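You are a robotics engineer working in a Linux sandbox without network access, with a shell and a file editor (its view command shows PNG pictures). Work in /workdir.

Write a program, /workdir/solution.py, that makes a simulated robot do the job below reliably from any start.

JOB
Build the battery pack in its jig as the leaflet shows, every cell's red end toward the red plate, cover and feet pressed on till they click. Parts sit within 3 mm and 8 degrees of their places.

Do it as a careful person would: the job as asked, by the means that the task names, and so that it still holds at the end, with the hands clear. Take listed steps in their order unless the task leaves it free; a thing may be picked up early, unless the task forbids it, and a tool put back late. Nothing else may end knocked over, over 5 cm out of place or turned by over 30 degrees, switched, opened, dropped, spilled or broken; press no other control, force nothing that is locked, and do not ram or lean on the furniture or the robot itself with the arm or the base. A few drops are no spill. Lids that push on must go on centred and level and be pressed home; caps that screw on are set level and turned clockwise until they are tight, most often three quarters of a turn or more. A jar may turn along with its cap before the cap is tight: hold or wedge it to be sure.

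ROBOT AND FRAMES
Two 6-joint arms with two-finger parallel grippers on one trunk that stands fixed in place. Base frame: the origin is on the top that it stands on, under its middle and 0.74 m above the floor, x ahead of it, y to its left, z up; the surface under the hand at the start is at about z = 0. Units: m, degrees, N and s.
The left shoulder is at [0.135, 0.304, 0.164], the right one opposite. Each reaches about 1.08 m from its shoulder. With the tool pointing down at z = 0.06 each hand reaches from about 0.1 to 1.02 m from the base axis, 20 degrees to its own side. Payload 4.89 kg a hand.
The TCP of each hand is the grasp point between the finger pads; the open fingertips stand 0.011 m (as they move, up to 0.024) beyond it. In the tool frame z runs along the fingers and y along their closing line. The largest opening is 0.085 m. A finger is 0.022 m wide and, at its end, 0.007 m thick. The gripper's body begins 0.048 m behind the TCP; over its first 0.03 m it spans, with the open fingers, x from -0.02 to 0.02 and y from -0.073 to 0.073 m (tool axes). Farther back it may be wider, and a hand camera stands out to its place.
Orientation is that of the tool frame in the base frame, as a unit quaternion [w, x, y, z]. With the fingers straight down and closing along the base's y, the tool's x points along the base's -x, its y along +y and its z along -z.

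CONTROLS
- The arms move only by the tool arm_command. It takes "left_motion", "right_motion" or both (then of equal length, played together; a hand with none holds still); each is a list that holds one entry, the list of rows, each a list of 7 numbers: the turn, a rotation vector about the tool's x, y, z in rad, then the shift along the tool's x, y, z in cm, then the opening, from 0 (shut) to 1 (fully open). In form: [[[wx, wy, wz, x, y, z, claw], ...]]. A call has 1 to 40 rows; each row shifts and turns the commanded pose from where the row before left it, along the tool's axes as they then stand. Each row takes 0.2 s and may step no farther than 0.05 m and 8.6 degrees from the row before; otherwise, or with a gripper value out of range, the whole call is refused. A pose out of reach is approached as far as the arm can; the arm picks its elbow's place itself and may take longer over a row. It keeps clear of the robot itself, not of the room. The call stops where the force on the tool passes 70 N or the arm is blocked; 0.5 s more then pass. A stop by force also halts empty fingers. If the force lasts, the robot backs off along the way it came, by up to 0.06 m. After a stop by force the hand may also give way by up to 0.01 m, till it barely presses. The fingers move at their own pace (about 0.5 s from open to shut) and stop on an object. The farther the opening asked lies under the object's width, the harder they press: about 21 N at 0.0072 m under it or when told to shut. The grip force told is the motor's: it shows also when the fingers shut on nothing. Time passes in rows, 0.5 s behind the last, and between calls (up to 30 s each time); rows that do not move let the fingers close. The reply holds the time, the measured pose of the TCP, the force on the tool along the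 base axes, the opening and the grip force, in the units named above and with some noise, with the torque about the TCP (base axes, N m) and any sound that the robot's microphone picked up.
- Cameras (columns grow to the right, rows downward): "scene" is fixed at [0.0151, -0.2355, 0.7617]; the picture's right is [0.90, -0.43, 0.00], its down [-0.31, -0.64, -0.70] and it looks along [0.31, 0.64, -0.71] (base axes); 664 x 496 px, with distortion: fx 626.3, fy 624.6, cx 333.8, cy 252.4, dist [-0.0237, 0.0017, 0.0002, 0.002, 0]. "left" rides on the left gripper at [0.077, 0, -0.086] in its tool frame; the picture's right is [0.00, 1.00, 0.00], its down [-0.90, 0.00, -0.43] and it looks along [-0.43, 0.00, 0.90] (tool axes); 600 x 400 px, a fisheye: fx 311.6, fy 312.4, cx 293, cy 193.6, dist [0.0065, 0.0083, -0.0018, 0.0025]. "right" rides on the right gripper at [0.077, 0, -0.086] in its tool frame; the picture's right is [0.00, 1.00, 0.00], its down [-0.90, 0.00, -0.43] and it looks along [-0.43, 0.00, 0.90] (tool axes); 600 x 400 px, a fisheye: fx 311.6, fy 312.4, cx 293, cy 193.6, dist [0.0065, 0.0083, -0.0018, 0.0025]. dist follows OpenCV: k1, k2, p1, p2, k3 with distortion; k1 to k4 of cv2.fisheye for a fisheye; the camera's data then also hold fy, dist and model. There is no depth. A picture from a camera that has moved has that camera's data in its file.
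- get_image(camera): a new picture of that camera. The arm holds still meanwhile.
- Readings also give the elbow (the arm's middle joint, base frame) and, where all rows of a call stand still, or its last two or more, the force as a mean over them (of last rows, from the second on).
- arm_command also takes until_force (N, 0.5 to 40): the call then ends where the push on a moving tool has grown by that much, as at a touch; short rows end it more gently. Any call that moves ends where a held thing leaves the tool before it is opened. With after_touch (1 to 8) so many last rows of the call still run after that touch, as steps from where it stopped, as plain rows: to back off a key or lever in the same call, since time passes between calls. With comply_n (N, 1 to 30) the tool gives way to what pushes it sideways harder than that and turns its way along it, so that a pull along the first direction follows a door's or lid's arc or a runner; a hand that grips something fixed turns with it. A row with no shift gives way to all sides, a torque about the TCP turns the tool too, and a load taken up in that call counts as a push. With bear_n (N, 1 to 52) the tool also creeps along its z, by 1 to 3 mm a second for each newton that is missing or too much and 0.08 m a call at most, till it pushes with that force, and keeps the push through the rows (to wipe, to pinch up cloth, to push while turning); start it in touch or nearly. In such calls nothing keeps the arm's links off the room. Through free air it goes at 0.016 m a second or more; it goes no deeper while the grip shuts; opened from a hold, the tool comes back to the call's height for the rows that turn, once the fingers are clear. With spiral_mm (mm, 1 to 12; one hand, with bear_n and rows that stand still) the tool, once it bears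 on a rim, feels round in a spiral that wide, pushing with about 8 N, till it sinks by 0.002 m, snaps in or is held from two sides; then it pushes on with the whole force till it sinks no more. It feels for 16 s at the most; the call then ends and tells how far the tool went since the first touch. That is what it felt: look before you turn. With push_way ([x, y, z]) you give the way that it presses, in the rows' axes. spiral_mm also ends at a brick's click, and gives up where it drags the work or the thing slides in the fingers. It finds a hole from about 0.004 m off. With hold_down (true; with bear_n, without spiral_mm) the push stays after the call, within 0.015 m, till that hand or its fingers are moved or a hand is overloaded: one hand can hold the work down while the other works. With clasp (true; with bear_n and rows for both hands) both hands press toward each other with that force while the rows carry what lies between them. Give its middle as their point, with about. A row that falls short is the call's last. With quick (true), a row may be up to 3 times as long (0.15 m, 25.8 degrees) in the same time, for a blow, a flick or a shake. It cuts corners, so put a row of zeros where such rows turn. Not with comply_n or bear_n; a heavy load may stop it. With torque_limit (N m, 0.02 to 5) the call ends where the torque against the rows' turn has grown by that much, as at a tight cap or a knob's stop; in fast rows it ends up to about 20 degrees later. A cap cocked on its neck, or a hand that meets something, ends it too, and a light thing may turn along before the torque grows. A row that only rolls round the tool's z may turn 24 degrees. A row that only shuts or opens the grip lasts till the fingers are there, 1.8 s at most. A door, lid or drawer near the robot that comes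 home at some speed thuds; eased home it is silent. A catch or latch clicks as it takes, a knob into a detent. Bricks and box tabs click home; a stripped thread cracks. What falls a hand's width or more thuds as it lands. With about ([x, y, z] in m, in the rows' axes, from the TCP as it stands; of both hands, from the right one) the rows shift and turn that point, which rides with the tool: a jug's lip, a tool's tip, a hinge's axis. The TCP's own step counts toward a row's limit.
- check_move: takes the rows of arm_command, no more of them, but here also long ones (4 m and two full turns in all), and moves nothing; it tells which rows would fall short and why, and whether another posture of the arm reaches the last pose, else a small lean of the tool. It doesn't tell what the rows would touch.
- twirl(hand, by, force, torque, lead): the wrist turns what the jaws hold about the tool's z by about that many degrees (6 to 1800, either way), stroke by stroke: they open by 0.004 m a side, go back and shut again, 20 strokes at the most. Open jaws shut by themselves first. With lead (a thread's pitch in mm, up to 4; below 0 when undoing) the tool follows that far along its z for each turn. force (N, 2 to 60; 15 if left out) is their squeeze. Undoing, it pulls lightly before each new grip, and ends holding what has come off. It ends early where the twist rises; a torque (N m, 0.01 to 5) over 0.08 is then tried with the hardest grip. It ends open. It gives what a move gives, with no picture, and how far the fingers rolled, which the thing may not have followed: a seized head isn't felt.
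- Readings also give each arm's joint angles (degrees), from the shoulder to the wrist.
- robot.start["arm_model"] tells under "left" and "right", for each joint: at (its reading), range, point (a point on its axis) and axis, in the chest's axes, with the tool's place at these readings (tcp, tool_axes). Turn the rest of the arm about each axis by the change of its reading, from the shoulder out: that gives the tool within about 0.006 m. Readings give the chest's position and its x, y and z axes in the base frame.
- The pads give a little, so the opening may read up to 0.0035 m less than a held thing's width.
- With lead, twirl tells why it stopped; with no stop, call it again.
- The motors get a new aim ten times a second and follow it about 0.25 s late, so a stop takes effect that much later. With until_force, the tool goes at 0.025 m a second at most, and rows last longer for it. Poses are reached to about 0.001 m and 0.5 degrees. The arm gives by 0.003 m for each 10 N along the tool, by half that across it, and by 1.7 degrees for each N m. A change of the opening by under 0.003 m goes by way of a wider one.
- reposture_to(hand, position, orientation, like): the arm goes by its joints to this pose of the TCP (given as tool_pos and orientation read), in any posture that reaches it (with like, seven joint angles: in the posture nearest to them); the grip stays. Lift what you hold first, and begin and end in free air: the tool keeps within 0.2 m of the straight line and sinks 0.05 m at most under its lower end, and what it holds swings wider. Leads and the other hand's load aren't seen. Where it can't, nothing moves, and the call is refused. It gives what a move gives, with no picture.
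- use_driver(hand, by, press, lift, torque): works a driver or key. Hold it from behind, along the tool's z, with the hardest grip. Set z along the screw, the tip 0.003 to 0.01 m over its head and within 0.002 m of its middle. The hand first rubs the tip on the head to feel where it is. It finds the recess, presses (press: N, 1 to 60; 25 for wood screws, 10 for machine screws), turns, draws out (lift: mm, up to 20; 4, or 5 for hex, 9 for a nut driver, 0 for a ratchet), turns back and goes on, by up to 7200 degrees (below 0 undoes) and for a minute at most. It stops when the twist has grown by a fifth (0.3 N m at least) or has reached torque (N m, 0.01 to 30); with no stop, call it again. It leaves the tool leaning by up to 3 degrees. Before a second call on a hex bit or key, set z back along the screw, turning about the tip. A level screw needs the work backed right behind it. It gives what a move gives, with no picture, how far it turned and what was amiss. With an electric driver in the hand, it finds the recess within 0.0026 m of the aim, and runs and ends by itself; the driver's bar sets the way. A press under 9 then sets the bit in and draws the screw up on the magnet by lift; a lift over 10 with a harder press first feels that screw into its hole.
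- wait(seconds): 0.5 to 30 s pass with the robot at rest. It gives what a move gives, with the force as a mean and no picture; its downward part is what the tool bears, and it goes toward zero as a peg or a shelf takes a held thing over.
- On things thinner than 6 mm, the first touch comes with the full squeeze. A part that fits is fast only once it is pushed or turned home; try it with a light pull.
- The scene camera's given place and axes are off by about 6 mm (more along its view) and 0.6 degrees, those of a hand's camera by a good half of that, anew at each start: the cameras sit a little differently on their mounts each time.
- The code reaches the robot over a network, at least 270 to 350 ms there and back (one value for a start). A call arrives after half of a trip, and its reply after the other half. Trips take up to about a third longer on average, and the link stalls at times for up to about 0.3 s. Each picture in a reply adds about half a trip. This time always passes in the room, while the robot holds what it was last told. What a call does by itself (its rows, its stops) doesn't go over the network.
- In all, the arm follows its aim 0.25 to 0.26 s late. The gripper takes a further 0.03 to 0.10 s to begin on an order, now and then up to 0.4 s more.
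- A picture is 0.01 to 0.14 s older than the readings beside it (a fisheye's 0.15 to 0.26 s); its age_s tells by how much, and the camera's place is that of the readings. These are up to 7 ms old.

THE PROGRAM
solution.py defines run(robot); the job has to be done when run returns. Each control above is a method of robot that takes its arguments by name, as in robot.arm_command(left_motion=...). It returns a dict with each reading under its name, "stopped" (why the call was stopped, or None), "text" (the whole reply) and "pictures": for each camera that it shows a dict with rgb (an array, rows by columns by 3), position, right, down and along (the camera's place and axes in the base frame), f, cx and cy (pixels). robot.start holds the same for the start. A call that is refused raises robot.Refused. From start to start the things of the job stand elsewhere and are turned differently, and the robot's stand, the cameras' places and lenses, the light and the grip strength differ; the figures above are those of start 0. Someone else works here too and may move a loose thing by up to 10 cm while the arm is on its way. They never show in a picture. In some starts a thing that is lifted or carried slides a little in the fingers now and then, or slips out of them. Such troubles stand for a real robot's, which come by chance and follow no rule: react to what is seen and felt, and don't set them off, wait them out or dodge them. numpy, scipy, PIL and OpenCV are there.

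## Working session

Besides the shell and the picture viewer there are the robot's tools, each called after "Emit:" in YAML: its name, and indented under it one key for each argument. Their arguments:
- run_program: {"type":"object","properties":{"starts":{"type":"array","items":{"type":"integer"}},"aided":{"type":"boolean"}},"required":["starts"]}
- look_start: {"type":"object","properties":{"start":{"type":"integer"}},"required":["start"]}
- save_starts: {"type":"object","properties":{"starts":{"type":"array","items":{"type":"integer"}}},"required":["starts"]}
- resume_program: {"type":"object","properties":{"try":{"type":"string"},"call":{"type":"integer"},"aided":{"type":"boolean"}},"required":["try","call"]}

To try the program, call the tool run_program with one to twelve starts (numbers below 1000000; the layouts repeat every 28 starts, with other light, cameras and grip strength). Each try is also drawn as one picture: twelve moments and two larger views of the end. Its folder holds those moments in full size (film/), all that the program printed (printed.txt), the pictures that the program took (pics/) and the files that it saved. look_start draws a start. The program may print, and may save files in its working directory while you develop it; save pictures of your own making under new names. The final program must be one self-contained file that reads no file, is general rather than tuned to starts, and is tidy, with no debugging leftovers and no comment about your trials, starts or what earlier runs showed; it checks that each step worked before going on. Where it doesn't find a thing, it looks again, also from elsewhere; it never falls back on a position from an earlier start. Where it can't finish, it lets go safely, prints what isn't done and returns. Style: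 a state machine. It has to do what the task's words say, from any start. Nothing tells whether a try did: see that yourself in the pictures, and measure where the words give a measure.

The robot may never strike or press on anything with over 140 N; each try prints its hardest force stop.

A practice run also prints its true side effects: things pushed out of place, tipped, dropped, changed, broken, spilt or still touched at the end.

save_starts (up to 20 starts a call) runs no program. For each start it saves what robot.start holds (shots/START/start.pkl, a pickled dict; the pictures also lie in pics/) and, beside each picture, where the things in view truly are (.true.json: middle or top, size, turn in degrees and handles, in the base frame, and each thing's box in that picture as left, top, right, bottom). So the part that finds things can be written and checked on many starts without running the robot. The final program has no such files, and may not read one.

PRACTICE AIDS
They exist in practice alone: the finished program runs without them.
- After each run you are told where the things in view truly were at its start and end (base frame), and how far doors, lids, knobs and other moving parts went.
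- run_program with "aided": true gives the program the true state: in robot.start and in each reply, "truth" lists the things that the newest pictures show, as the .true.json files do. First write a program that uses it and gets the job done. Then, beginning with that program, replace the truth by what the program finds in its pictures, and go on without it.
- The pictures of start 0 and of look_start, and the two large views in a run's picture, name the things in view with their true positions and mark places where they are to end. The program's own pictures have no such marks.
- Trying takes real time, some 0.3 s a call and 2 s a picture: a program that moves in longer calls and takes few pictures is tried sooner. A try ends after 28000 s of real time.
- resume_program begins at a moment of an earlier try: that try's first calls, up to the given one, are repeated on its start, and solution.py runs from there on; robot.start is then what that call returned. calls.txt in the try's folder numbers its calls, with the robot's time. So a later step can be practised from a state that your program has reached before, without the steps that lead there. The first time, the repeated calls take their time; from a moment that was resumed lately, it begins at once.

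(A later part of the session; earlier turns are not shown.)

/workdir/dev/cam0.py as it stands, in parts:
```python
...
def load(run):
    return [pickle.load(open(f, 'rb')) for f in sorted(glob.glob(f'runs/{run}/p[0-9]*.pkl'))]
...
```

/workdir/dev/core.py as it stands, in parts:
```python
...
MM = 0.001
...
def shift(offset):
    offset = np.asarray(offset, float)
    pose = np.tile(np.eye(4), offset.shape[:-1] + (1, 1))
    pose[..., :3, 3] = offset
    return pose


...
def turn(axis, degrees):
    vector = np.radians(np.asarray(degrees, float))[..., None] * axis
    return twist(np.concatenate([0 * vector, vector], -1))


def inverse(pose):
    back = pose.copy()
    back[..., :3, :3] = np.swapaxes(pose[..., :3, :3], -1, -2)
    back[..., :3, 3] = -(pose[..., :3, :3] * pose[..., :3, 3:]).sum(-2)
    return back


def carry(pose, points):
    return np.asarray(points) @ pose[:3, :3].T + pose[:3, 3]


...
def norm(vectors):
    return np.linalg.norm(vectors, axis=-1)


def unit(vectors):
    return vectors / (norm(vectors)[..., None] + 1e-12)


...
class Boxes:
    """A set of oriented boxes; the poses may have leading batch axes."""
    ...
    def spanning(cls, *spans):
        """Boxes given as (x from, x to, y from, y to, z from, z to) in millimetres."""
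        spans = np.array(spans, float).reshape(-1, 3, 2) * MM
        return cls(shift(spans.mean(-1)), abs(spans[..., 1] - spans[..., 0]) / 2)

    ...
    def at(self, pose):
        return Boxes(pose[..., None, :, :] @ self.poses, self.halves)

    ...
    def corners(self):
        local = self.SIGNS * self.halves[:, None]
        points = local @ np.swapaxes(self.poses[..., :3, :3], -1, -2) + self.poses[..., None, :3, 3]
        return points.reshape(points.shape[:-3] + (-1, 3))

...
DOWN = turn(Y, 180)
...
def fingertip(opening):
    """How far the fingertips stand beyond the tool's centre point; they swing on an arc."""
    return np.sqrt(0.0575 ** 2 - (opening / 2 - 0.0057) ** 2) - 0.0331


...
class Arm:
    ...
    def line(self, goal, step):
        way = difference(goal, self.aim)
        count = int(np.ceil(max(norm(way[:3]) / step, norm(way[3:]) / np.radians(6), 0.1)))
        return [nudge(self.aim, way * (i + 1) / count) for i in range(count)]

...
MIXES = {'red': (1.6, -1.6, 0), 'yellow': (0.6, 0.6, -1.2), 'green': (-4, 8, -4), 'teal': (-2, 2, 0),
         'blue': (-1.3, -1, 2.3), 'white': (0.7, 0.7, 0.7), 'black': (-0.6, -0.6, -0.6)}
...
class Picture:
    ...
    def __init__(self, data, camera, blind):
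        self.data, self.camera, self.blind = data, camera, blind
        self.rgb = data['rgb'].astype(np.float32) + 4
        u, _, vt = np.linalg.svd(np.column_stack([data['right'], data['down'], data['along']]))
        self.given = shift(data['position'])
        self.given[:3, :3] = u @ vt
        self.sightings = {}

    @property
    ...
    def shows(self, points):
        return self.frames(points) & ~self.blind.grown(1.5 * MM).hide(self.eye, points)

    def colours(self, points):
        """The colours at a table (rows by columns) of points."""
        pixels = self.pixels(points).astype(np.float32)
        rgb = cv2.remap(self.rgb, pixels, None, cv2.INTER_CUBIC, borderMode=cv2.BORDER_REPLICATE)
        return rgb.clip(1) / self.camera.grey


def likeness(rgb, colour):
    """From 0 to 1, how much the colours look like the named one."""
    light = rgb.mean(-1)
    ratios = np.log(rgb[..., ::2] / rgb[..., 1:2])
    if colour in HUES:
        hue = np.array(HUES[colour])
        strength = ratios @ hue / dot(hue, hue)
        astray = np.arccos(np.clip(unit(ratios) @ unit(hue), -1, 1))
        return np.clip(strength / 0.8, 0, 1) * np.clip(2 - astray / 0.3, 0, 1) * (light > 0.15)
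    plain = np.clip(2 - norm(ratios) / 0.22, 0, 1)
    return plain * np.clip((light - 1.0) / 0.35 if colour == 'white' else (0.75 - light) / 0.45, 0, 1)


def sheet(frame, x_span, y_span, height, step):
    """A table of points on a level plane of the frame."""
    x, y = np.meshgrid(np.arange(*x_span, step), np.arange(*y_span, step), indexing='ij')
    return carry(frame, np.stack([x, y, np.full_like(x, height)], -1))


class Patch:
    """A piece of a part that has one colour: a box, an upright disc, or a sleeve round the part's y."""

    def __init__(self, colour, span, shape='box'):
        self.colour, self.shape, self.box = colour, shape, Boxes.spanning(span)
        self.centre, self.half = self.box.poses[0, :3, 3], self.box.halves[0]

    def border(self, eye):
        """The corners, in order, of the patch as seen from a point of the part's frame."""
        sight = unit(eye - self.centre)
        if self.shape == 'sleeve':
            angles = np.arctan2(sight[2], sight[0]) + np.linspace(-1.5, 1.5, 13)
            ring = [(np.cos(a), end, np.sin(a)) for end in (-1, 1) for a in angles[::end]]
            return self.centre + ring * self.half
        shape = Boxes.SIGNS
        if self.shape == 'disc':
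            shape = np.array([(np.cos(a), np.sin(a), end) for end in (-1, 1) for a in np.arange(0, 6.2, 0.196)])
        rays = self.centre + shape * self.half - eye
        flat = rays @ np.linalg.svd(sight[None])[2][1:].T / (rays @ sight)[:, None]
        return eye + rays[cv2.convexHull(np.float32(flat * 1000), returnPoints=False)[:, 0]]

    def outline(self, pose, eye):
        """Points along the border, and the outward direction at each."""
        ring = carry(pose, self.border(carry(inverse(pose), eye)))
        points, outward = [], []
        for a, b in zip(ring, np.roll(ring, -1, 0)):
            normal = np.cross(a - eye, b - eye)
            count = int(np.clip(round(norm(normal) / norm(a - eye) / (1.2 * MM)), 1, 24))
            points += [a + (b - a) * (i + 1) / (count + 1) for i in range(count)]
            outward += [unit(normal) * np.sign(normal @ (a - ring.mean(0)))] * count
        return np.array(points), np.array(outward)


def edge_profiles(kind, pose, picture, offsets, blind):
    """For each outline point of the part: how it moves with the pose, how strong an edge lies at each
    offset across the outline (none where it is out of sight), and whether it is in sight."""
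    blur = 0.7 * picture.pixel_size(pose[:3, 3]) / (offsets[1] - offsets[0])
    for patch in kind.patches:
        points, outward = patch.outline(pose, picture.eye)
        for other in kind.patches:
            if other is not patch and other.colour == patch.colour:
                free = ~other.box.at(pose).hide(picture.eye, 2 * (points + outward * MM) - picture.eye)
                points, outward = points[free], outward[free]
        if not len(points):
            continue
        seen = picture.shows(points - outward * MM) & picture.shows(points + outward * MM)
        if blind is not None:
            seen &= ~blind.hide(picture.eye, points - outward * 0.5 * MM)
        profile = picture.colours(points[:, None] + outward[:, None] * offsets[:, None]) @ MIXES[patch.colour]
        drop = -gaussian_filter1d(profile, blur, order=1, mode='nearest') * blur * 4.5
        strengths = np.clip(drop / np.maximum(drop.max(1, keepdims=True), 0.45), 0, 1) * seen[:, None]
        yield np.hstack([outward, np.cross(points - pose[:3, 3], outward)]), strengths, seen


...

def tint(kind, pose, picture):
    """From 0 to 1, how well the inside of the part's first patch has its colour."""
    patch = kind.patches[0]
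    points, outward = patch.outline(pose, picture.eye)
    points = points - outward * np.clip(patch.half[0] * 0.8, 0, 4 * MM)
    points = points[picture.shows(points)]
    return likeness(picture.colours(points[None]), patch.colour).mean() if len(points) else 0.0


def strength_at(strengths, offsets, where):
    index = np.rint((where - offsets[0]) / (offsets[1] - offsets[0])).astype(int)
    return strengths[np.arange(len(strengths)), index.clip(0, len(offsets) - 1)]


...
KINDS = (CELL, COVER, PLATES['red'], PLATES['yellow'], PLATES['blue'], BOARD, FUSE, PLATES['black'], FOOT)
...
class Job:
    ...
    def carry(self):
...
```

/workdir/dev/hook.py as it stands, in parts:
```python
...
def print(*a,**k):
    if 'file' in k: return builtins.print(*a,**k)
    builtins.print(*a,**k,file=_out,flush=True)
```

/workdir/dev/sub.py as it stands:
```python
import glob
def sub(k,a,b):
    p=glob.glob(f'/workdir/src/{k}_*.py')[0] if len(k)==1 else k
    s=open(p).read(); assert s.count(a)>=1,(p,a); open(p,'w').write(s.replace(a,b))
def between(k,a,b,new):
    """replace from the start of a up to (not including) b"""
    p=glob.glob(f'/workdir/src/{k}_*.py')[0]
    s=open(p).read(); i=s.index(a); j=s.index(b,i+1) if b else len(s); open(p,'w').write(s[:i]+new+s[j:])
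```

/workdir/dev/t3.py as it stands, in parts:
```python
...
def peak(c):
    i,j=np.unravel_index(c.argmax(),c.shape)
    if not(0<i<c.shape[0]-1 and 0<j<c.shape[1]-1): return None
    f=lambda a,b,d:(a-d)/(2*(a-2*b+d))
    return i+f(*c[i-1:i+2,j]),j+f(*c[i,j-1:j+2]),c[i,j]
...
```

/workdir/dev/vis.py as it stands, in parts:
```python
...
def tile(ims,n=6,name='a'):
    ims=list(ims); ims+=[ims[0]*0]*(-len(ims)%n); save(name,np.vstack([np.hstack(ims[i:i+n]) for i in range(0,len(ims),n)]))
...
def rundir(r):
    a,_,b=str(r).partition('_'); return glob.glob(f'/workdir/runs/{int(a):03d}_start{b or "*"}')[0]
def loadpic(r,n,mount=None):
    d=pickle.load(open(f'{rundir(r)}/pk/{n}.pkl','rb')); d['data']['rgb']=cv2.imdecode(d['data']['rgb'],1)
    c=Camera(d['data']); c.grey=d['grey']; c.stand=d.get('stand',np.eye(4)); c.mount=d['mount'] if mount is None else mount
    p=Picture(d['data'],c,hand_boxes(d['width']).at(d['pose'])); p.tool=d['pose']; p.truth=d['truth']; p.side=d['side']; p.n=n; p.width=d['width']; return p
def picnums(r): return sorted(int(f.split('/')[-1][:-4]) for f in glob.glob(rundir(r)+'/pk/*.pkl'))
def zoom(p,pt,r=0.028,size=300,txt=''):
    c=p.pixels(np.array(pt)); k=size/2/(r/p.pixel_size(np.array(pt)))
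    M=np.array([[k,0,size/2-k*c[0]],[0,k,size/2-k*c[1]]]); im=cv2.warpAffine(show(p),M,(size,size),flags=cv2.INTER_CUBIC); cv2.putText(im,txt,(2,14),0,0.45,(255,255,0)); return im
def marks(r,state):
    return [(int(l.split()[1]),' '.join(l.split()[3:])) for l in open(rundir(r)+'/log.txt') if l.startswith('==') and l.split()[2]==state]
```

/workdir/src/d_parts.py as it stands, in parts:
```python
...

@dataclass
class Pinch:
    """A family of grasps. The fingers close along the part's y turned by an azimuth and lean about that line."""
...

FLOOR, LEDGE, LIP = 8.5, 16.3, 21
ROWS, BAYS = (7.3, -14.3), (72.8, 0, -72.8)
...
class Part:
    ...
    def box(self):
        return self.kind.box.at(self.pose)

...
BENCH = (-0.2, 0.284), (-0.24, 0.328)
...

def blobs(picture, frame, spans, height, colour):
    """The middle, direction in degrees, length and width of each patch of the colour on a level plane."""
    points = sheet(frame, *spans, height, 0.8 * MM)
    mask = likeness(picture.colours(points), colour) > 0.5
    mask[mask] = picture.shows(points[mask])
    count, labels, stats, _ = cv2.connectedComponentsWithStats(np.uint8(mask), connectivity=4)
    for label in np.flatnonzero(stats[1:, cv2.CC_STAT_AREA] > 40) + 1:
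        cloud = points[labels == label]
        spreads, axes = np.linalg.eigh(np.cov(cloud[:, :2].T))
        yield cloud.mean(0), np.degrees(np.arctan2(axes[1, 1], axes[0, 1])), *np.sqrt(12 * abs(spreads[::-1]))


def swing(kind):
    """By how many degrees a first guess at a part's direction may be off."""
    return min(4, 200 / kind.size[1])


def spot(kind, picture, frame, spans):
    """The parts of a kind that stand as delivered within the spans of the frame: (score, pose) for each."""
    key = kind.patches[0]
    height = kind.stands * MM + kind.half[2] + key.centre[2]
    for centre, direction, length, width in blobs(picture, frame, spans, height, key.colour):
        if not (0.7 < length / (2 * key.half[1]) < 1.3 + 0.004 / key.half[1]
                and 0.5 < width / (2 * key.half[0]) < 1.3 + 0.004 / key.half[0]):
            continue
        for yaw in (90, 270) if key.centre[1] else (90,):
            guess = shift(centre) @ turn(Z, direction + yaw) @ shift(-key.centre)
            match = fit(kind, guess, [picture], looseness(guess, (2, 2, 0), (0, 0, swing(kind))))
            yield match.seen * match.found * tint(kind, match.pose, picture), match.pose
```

View /workdir/view/a.png

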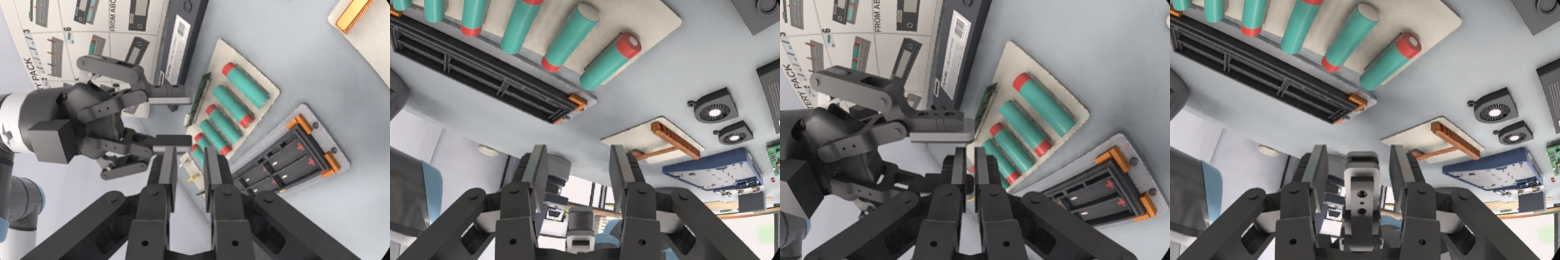

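```bash
cd /workdir; cat > dev/w7.py <<'EOF'
from vis import *
rows={k:[] for k in ('fuse top','rack','rib','connector','label','flat fuse','bench')}
def col(p,pose,pts):
    P=carry(pose,np.array(pts)*MM)
    if p.shows(P).all() and norm(P[0]-p.eye)<0.33:
        c=p.colours(P[None])[0].mean(0); return [c.mean(),*np.log(c[::2]/c[1])]
for d in sorted(glob.glob('/workdir/runs/01[56]_start*')):
    r=d[-2:].lstrip('t'); r=d.split('/')[-1][:3]+'_'+r
    f=sorted(glob.glob(d+'/snap/*_PLAN.pkl'),key=lambda f:int(f.split('/')[-1].split('_')[0]))
    if not f: continue
    s=pickle.load(open(f[0],'rb')); N=int(f[0].split('/')[-1].split('_')[0]); parts={KINDS[k].name:p for k,p in s['parts']}
    for n in [n for n in picnums(r) if n<=N]:
        p=loadpic(r,n); a=s['arms'][p.side=='right']; p.camera.mount,p.camera.stand=a[2]; p.camera.grey=a[3]
        for name,part,pts in (('fuse top','fuse',[(0,y,8.5) for y in(-7,0,7)]),('rack','fuse',[(-19,y,-8.8) for y in(-7,0,7)]),('connector','board',[(0,y,14) for y in(25,35,45)]),('label','cover',[(-21,y,6.2) for y in(-30,0,30)])):
            if part in parts and (c:=col(p,parts[part],pts)): rows[name].append(c)
for r in ('19_0','19_13'):
    e=pickle.load(open(rundir(r)+'/drops.pkl','rb'))[5]
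    for n in e['ns']: rows['flat fuse'].append(col(loadpic(r,n),shift(e['truth']['centre']),[(0,0,2)]))
for k,v in rows.items():
    if v: print(k,len(v),*[np.percentile(np.array(v)[:,i],(3,15,50,85,97)).round(2) for i in range(3)])
EOF
cd dev; python3 w7.py
```

```text
fuse top 44 [1.36 1.46 1.64 1.77 1.86] [0.02 0.05 0.07 0.08 0.08] [-0.06 -0.05 -0.04 -0.03  0.  ]
rack 43 [0.59 0.65 0.83 0.92 1.07] [0.   0.01 0.02 0.04 0.06] [-0.05 -0.03 -0.01  0.    0.01]
connector 79 [1.17 1.29 1.51 1.63 1.76] [0.06 0.08 0.1  0.11 0.13] [-0.19 -0.15 -0.12 -0.09 -0.08]
label 51 [1.26 1.43 1.61 1.74 1.79] [0.03 0.05 0.05 0.06 0.07] [-0.05 -0.04 -0.03 -0.02 -0.01]
flat fuse 8 [1.15 1.25 1.52 1.68 1.86] [0.05 0.06 0.07 0.08 0.08] [-0.07 -0.07 -0.05 -0.03 -0.03]
```

```bash
cd /workdir/dev; sed -i "s/('rack','fuse',\[(-19,y,-8.8) for y in(-7,0,7)\])/('rack','red plate',[(-19,y,-9.25) for y in(-7,0,7)]),('rib','red plate',[(19,y,-9.25) for y in(-7,0,7)])/" w7.py; python3 w7.py | grep "^r"; sed -n '/^def spot_jig/,/^def find_marks/p' core.py | head -0
```

```text
rack 64 [0.82 0.92 1.06 1.26 1.34] [0.08 0.08 0.09 0.1  0.27] [-0.11 -0.1  -0.09 -0.08 -0.07]
rib 74 [0.82 0.93 1.1  1.23 1.34] [0.08 0.08 0.09 0.09 0.1 ] [-0.1  -0.1  -0.09 -0.07 -0.06]
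```

```bash
cd /workdir; cat > dev/w4.py <<'EOF'
import glob,re,sys,ast
for f in sorted(glob.glob('/workdir/runs/01[56]_*/out.txt')):
    name=None; o=[]; cl=[]
    for l in open(f):
        if ' hover ' in l: name=l.split(' hover')[0].rsplit(' ',1)[0]
        if l.startswith('  seated'):
            t=ast.literal_eval(l[l.rindex(' [')+1:].strip()) if not l.strip().endswith('[]') else []
            o.append(''.join(f'{a[0] if a!="blu" else "u"}{b}' for a,b in t if b<80) or '-')
        if l.startswith('  press') and name[:4] in('cove','foot'): cl.append(l.split()[-1])
    print(f[14:26],' '.join(o),cl)
EOF
python3 dev/w4.py; cd dev; python3 - <<'EOF'
from vis import *
ims=[]
for r in ('15_4','15_7','16_0','16_10'):
    n=[n for n,s in marks(r,'CHECK') if 'black' in s][0]+1; p=loadpic(r,n); ims.append(zoom(p,(0.2365,0.329,0.02),0.03,200,r))
    n=[n for n,s in marks(r,'CHECK') if 'foot 1' in s][0]+1; p=loadpic(r,n); ims.append(zoom(p,(0.232,0.318,0.035),0.02,200,r))
tile(ims,8)
EOF
```

```text
015_start12/ - - - []
015_start3/o - r1 - []
015_start4/o - r4 r4 - u4 - - - - - - - - - - ['1', '2', '3']
015_start5/o - - - - - - b5 b4 b4 b4 []
015_start6/o - - - - - - u5 - - - y7 y4r4 r4 r4 r3 ['1', '2', '3']
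015_start7/o - b7 b8 b8 b8 b8 - - y6 y6 y6 r4 - - - ['1', '2', '3']
016_start0/o - r7 r7 r8 r8 r8 r8 r8 r5 r5 u4r5 u4 u4 u4 - ['1', '3', '4']
016_start1/o  []
016_start10/ b2 - - - - - - - - - - - - - - ['1', '2', '3']
016_start11/ - - - u4y8 y8 y8 b4y8 b4y8 b4 - - - y5 y4 y4 ['1', '2', '3']
016_start13/ - - - b5y8 u8y8 u8y8 u8y8 u8 u8 - - - - - - ['1', '2', '3']
016_start15/  []
016_start17/ - - - y5 y5 - - - - - - y6 y6 y6 y6 ['1', '2', '3']
016_start2/o - - - - - - - - - - - - - - - ['1', '2', '3']
016_start8/o b1 u7y11r3 b4u5 b4 - - u8 u6y8 u6y2 u6 - - - - - ['1', '2', '3']
016_start9/o - - - - - - - - - u5 u5 u4 u4 u4 ['1', '2', '3']
```

View /workdir/view/a.png

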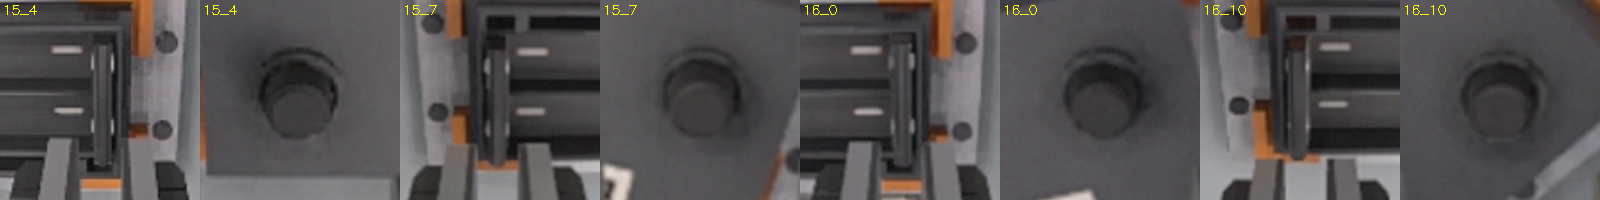

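```bash
cd /workdir; cp -r src dev/src_v1; cat > dev/e1.py <<'EOF'
from sub import *
between('c','class Patch:','    def outline','''class Patch:
    """A piece of a part that has one colour: a box, an upright disc or a sleeve round the part's y.
    A window is the opposite: an opening in that colour, on whichever broad face is in sight."""

    def __init__(self, colour, span, shape='box'):
        self.colour, self.shape, self.box = colour, shape, Boxes.spanning(span)
        self.centre, self.half = self.box.poses[0, :3, 3], self.box.halves[0]
        self.mix = np.array(MIXES[colour]) * (-1 if shape == 'window' else 1)

    def likeness(self, rgb):
        return 1 - likeness(rgb, self.colour) if self.shape == 'window' else likeness(rgb, self.colour)

    def border(self, eye):
        """The corners, in order, of the patch as seen from a point of the part's frame."""
        sight = unit(eye - self.centre)
        if self.shape == 'sleeve':
            angles = np.arctan2(sight[2], sight[0]) + np.linspace(-1.5, 1.5, 13)
            ring = [(np.cos(a), end, np.sin(a)) for end in (-1, 1) for a in angles[::end]]
            return self.centre + ring * self.half
        shape = Boxes.SIGNS
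        if self.shape == 'window':
            shape = shape[4:] if sight[0] > 0 else shape[:4]
        if self.shape == 'disc':
            shape = np.array([(np.cos(a), np.sin(a), end) for end in (-1, 1) for a in np.arange(0, 6.2, 0.196)])
        rays = self.centre + shape * self.half - eye
        flat = rays @ np.linalg.svd(sight[None])[2][1:].T / (rays @ sight)[:, None]
        return eye + rays[cv2.convexHull(np.float32(flat * 1000), returnPoints=False)[:, 0]]

''')
sub('c','''    for patch in kind.patches:
        points, outward = patch.outline(pose, picture.eye)
        for other in kind.patches:
            if other is not patch and other.colour == patch.colour:
''','''    patches = kind.figure(pose, picture.eye)
    for patch in patches:
        points, outward = patch.outline(pose, picture.eye)
        for other in patches:
            if other is not patch and (other.colour, other.shape) == (patch.colour, patch.shape):
''')
sub('c','@ MIXES[patch.colour]','@ patch.mix')
between('c','def tint(','def strength_at','''def tint(kind, pose, picture):
    """From 0 to 1, how well the part's first two patches have their colours, just inside their borders."""
    shares = []
    for patch in kind.figure(pose, picture.eye)[:2]:
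        points, outward = patch.outline(pose, picture.eye)
        points = points - outward * min(patch.half.min() * 0.8, 4 * MM)
        shares.append(patch.likeness(picture.colours(points[None]))[0, picture.shows(points)])
    shares = np.concatenate(shares)
    return shares.mean() if len(shares) else 0.0


''')
sub('c','''        self.sightings = {}
''','')
sub('c','''    def colours(self, points):
        """The colours at a table (rows by columns) of points."""
        pixels = self.pixels(points).astype(np.float32)
        rgb = cv2.remap(self.rgb, pixels, None, cv2.INTER_CUBIC, borderMode=cv2.BORDER_REPLICATE)
        return rgb.clip(1) / self.camera.grey
''','''    def colours(self, points):
        """The colours at a table (rows by columns) of points."""
        pixels = self.pixels(points).astype(np.float32)
        rgb = cv2.remap(self.rgb, pixels, None, cv2.INTER_CUBIC, borderMode=cv2.BORDER_REPLICATE)
        return rgb.clip(1) / self.camera.grey

    def worth(self, points):
        """How much the picture tells about each of a table of points: more from near, nothing where hidden."""
        few = points[::6, ::6]
        worth = self.shows(few) * (0.2 / norm(few - self.eye)) ** 4
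        return cv2.resize(cv2.erode(np.float32(worth), None), points.shape[1::-1])
''')
sub('c',"(light - 1.0) / 0.35","(light - 1.0) / 0.45")
sub('c','''def sheet(frame''','''def bareness(rgb):
    """From 0 to 1, how much the colours look like the bare bench."""
    light, ratios = rgb.mean(-1), np.log(rgb[..., ::2] / rgb[..., 1:2])
    return np.clip(2 - norm(ratios) / 0.05, 0, 1) * (0.6 < light) * (light < 1.3)


def mosaic(pictures, points, measure):
    """A measure of the colours at a table of points, averaged over the pictures, and their summed worth."""
    total, worths = 0, 1e-6
    for picture in pictures:
        worth = picture.worth(points)
        total, worths = total + worth * measure(picture.colours(points)), worths + worth
    return np.float32(total / worths), worths


def sheet(frame''')

between('d','@dataclass\nclass Pinch','FLOOR, LEDGE','''UPRIGHT, ON_SIDE = turn(Y, (0,)), turn(Y, (90, -90))
ALONG, ACROSS = (0, 180), (90, 270)
LEANS = tuple(range(-40, 41, 5))
STEEP_LEANS = tuple(range(-50, 51, 10))


@dataclass(eq=False)
class Pinch:
    """A family of grasps. The fingers close along the part's y turned by an azimuth and lean about that line.

    They come from above or, for a part that has fallen flat, from a side. They reach down by depth and open
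    by gap on either hand; offsets shift them along their width, and corner shifts them as they lean.
    """
    azimuths: tuple
    width: float
    depth: float
    leans: tuple = LEANS
    gap: float = 5
    offsets: tuple = (0,)
    corner: float = 0
    cost: float = 0
    flat: bool = False

    @property
    def opening(self):
        return (self.width + 2 * self.gap) * MM

    def grips(self, half):
        """The tool's poses in the part's frame, and a cost for each."""
        azimuth, lean, offset = np.array(list(product(self.azimuths, self.leans, self.offsets)), float).T
        sides, top, rise = (ON_SIDE, half[0], 11) if self.flat else (UPRIGHT, half[2], 4)
        height = top - (self.depth - rise * abs(np.sin(np.radians(lean)))) * MM
        aside = -self.corner * MM * np.clip(lean / 20, -1, 1)
        tips = shift(height[:, None] * Z + offset[:, None] * MM * turn(Z, azimuth % 180)[:, :3, 0])
        tips = tips @ turn(Z, azimuth) @ turn(Y, lean) @ shift(aside[:, None] * X)
        tools = np.concatenate(sides[:, None] @ tips @ DOWN @ shift(-fingertip(self.width * MM) * Z))
        return tools, np.tile(self.cost + (lean / 20) ** 2 + abs(offset) / 10, len(sides))


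@dataclass(eq=False)
class Kind:
    """A sort of part. It shows patches from above and flank from its side, and is spotted by the first of them.

    It stands so high over the bench as delivered, and may be let go from so high over its seat (drop).
    slack is the error that its seat forgives, in millimetres along and degrees about its axes.
    Where its outline is the same upside down, its colour changes only at the telltale points.
    """
    name: str
    size: tuple
    patches: list
    pinches: list
    symmetries: np.ndarray
    stands: float
    drop: float
    slack: tuple
    flank: list = ()
    telltale: list = ()
    knobs: tuple = ()

    def __post_init__(self):
        self.half = np.array(self.size) * MM / 2
        self.box = Boxes.spanning(np.outer(self.size, (-0.5, 0.5)).ravel(), *self.knobs)
        self.rests = np.concatenate([UPRIGHT, ON_SIDE]) if self.flank else UPRIGHT

    def figure(self, pose, eye):
        sight = abs(carry(inverse(pose), eye))
        return self.flank if self.flank and sight[0] > 1.2 * sight[2] else self.patches

    def underside(self, pose):
        """The height of the part's lowest corner."""
        return self.box.at(pose).corners()[..., 2].min(-1)


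def plate(colour):
    frame = [(-1.95, 1.95, -20, 20, 3, 8.3), (-1.95, 1.95, -20, -17.3, -7, 8.3), (-1.95, 1.95, 17.3, 20, -7, 8.3)]
    return Kind(f'{colour} plate', (5.3, 40, 18.5), [Patch(colour, span) for span in frame],
                [Pinch(ACROSS, 5.3, 9, gap=6, offsets=(0, -5, 5)), Pinch(ALONG, 40, 8, gap=3.5, cost=4),
                 Pinch(ALONG, 40, 5, STEEP_LEANS, 4, flat=True),
                 Pinch(ACROSS, 18.5, 5, STEEP_LEANS, 3.5, (0, -8, 8, -14, 14), cost=2, flat=True)],
                turn(Z, ALONG), stands=4, drop=8, slack=(0.5, 0.5, 1, 1, 1, 0.7),
                flank=[Patch(colour, (-1.9, 1.9, -17.3, 17.3, -5.3, 2), 'window'),
                       Patch(colour, (-1.6, 1.6, -20, 20, -9.1, 9))])


PLATES = {colour: plate(colour) for colour in ('black', 'red', 'yellow', 'blue')}
FUSE = Kind('fuse', (4.2, 24, 17.6), [Patch('white', (-2.05, 2.05, -12.05, 12.05, 8.5, 8.5))],
            [Pinch(ACROSS, 4.2, 8.5, gap=6), Pinch(ACROSS, 4.2, 6, gap=6, cost=3),
             Pinch(ALONG, 24, 4, STEEP_LEANS, 4, (0, -11, 11), flat=True),
             Pinch(ACROSS, 17.6, 4, STEEP_LEANS, 3.5, (0, -8, 8), cost=2, flat=True)],
            turn(Z, ALONG), stands=4, drop=9, slack=(0.5, 0.6, 1, 1, 1, 1),
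            flank=[Patch('white', (-1.8, 1.8, -12, 12, -8.7, 8.7))],
            telltale=list(product((-2, 2), (-10.5, -9, -8, 8, 9, 10.5), (-7, -5.5, -4, -2.5))))
BOARD = Kind('board', (4, 130, 16.5),
             [Patch('white', (-2.15, 2.15, 19.7, 49.6, 14, 14)), Patch('green', (-0.6, 0.6, -65, 65, -4, 8.25))],
             [Pinch(ACROSS, 4, 8.5, gap=6, offsets=(-16, -22)),
              Pinch(ACROSS, 16.5, 4, LEANS[::2], 4, (6, -4, -20, -48), flat=True)],
             UPRIGHT, stands=4, drop=9, slack=(0.5, 0.5, 1, 0.6, 1, 0.3), knobs=((-2.2, 2.2, 19.7, 49.6, 8, 15),),
             flank=[Patch('white', (-2, 2, 19.7, 49.6, 8.3, 14.2)), Patch('green', (-0.6, 0.6, -65, 65, -8.2, 8.2))])
CELL = Kind('cell', (18.4, 65, 18.4),
            [Patch('teal', (-8.9, 8.9, -22.1, 32.6, -8.9, 8.9), 'sleeve'),
             Patch('red', (-8.9, 8.9, -31.4, -22.1, -8.9, 8.9), 'sleeve')],
            [Pinch(ALONG, 65, 7, LEANS[2:-2], corner=4),
             Pinch(ACROSS, 18.4, 12, LEANS[2:-2], 3, (0, -12, 12, -22, 22), cost=8)],
            turn(Y, range(-30, 31, 10)), stands=4, drop=12, slack=(0.8, 0.25, 1, 1, 2, 0.7))
COVER = Kind('cover', (59, 236, 13.6),
             [Patch('white', (-23.3, 11, -75.3, 55, 6.2, 6.2)), Patch('black', (18.35, 24.35, 53.8, 85.8, 6.2, 6.2)),
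              Patch('white', (15.25, 27.45, 50.65, 88.95, 6.2, 6.2))],
             [Pinch(ACROSS, 59, 10, LEANS[3:-3], 6, (0, -15, 15, -30, 30))],
             UPRIGHT, stands=0, drop=0, slack=(0.5, 0.5, 1, 0.5, 1, 0.25))
FOOT = Kind('foot', (13, 13, 11), [Patch('black', (-6.35, 6.35, -6.35, 6.35, -5.5, 3.6), 'disc')],
            [Pinch(tuple(range(0, 360, 20)), 13, 6.5, LEANS[::2], corner=7),
             Pinch(ALONG, 13, 11, STEEP_LEANS, 4, (0, -4, 4), flat=True)],
            turn(Z, range(0, 360, 40)), stands=0, drop=1, slack=(0.5, 0.5, 1, 2, 2, 5),
            flank=[Patch('black', (-6.3, 6.3, -6.3, 6.3, -5.2, 5.2), 'disc')],
            telltale=list(product((0,), (-5.9, -5.4, 5.4, 5.9), (4.4, 4.9))))

''')
between('d','def blobs(',None,'''def swing(kind):
    """By how many degrees a first guess at a part's direction may be off."""
    return np.clip(200 / kind.size[1], 1.2, 4)


def spot(kind, rest, supports, pictures, jig, count):
    """Rough poses, the likeliest first, of a part that lies as rest on a support of one of the heights."""
    key = kind.figure(rest, Z)[0]
    half = (abs(rest[:3, :3]) @ key.half)[:2]
    step = np.clip(half.min() / 2, MM, 2.5 * MM)
    reach = int(norm(half) / step) + 4
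    around = np.mgrid[-reach:reach + 1, -reach:reach + 1].transpose(1, 2, 0) * step
    yaws, stencils = np.arange(0, 180, 2 * swing(kind)), []
    for spin in turn(Z, yaws):
        beyond = (abs(around @ spin[:2, :2]) - half).max(-1) / step
        inside, ring = np.clip(0.5 - beyond, 0, 1), np.clip(1.5 - abs(beyond - 1.5), 0, 1)
        stencils.append(np.float32(inside / inside.sum() - ring / ring.sum()))
    found = []
    for support in supports:
        height = support * MM - kind.underside(rest) + carry(rest, key.centre)[2]
        points = sheet(jig, *BENCH, height, step)
        shares, worth = mosaic(pictures, points, key.likeness)
        scores = np.array([cv2.filter2D(shares, -1, stencil) for stencil in stencils])
        best = scores.max(0) * (cv2.erode(worth, stencils[0] * 0 + 1) > 0.05)
        for i, j in np.argwhere((best == cv2.dilate(best, np.ones((7, 7)))) & (best > 0.15)):
            found.append((best[i, j], points[i, j], yaws[scores[:, i, j].argmax()]))
    places = []
    for _, point, yaw in sorted(found, key=lambda peak: -peak[0]):
        if len(places) < count and all(norm((point - other)[:2]) > 7 * MM for other, _ in places):
            places.append((point, yaw))
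    level = shift(-jig[:3, 3]) @ jig
    return [shift(point) @ level @ turn(Z, yaw + about) @ rest @ shift(-key.centre)
            for point, yaw in places for about in ALONG]


def right_way_up(kind, pose, pictures):
    """The pose of a part on its side, or that pose end for end, whichever its telltale points speak for."""
    def change(way):
        points = carry(way, np.array([*kind.telltale, (0, 0, 0)]) * MM)
        lights = np.log([picture.colours(points[None])[0].mean(-1) for picture in pictures])
        return abs(lights - np.median(lights, 1, keepdims=True)).mean()

    return max(pose, pose @ turn(X, 180), key=change)


''')
EOF
cd dev; python3 e1.py; cd ..; sed -n '/^BENCH/,+2p' src/d_parts.py; cat dev/u3.py | head -50
```

```text
BENCH = (-0.2, 0.284), (-0.24, 0.328)


from vis import *
from scipy.optimize import minimize
D=[pickle.load(open(f,'rb')) for f in sorted(glob.glob('runs/006_start0/p[0-9]*.pkl'))]
st=pickle.load(open('shots/0/start.pkl','rb')); cam=Camera(D[24]['pic']); cam.mount=twist(np.load('dev/cal006.npy'))
P=[Picture(d['pic'],cam,hand_boxes(0.085).at(pose_of(d['state'],'right'))) for d in D]
def resid(kind,T,pics):
    out=[]
    for p in pics:
        m,o,s=edge_profiles(kind,T,p,0.002,None)
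        if len(m)==0: continue
        pk=np.clip(s-0.7*s.max(1,keepdims=True),0,None)+1e-9; e=pk@o/pk.sum(1); w=s.max(1)>0.6
        out.append(e[w])
    return np.concatenate(out)
def cost(kind,T,pics):
    t=[]
    for p in pics:
        m,o,s=edge_profiles(kind,T,p,0.0015,None); t.append(s[:,len(o)//2].clip(0))
    return -np.concatenate(t).mean()
def tune(name,make,d0,T0,views,free=(0,1,2,3,4,5)):
    pics=[P[i] for i in views]; sc=np.array([1e-3]*3+[0.017]*3)[list(free)]
    def un(x):
        s=np.zeros(6); s[list(free)]=x[:len(free)]*sc; return make(*x[len(free):]),T0@twist(s)
    x=np.r_[np.zeros(len(free)),d0]
    for st in (0.5,0.2):
        x=minimize(lambda x:cost(*un(x),pics),x,method='Nelder-Mead',options=dict(initial_simplex=x+np.r_[np.zeros((1,len(x))),np.eye(len(x))*st],maxfev=250)).x
    k,T=un(x); print(name,'dims',x[len(free):].round(2),'pos',(T[:3,3]*1000).round(2),'rot',np.degrees(untwist(T0)[3:]*0+untwist(inverse(T0)@T)[3:]).round(2),round(cost(k,T,pics),3),flush=True)
    return [crop(p,k,[T],300,name) for p in pics[:3]]
def K(p): return Kind('',(10,40,10),0,p,[],None,0)
ims=[]
def pl(c): return lambda t,l,b,w:K([Patch(c,s) for s in[(-t,t,-l,l,9.2-b,9.2),(-t,t,-l,-l+w,-4,9.2),(-t,t,l-w,l,-4,9.2)]])
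ims+=tune('red',pl('red'),[2,20,5,2.5],shift([0.2337,0.4253,0.0132])@turn(Z,175),(26,27,28))
ims+=tune('yellow',pl('yellow'),[2,20,5,2.5],shift([0.3126,0.418,0.0132])@turn(Z,174.5),(26,27,28,29))
ims+=tune('fuse',lambda t,l:K([Patch('white',(-t,t,-l,l,-9,9))]),[2.1,12],shift([0.3522,0.4138,0.013])@turn(Z,174.5),(26,27,28,29),(0,1,2,5))
ims+=tune('foot',lambda r,h:K([Patch('black',(-r,r,-r,r,h-5.5-11,h-5.5),2)]),[6.2,11],shift([0.4969,0.3377,0.0055]),(24,25,29,23,22,26),(0,1))
ims+=tune('foot',lambda r,h,b:K([Patch('black',(-r,r,-r,r,b-5.5,h-5.5),2)]),[6.2,11,0.5],shift([0.4969,0.3377,0.0055]),(25,26,23,24,29,22),(0,1))
ims+=tune('cell',lambda r,a,b,c:K([Patch('teal',(-r,r,b,c,-r,r),1),Patch('red',(-r,r,a,b,-r,r),1)]),[9.2,-32,-23,32],shift([0.331,0.2392,0.0132])@turn(Z,-85),(20,21,25,22,19,28),(0,2,5))
ims+=tune('board',lambda t,l,a,b,w,h:K([Patch('white',(-w,w,a,b,8.25,h)),Patch('green',(-t,t,-l,l,-8.25,8.25))]),[0.8,65,20.2,50.2,2.2,14.75],shift([0.391,0.2245,0.01225])@turn(Z,5.2),(20,21,19,22,23,24,25),(0,1,2,4,5))
tile(ims,6)
```

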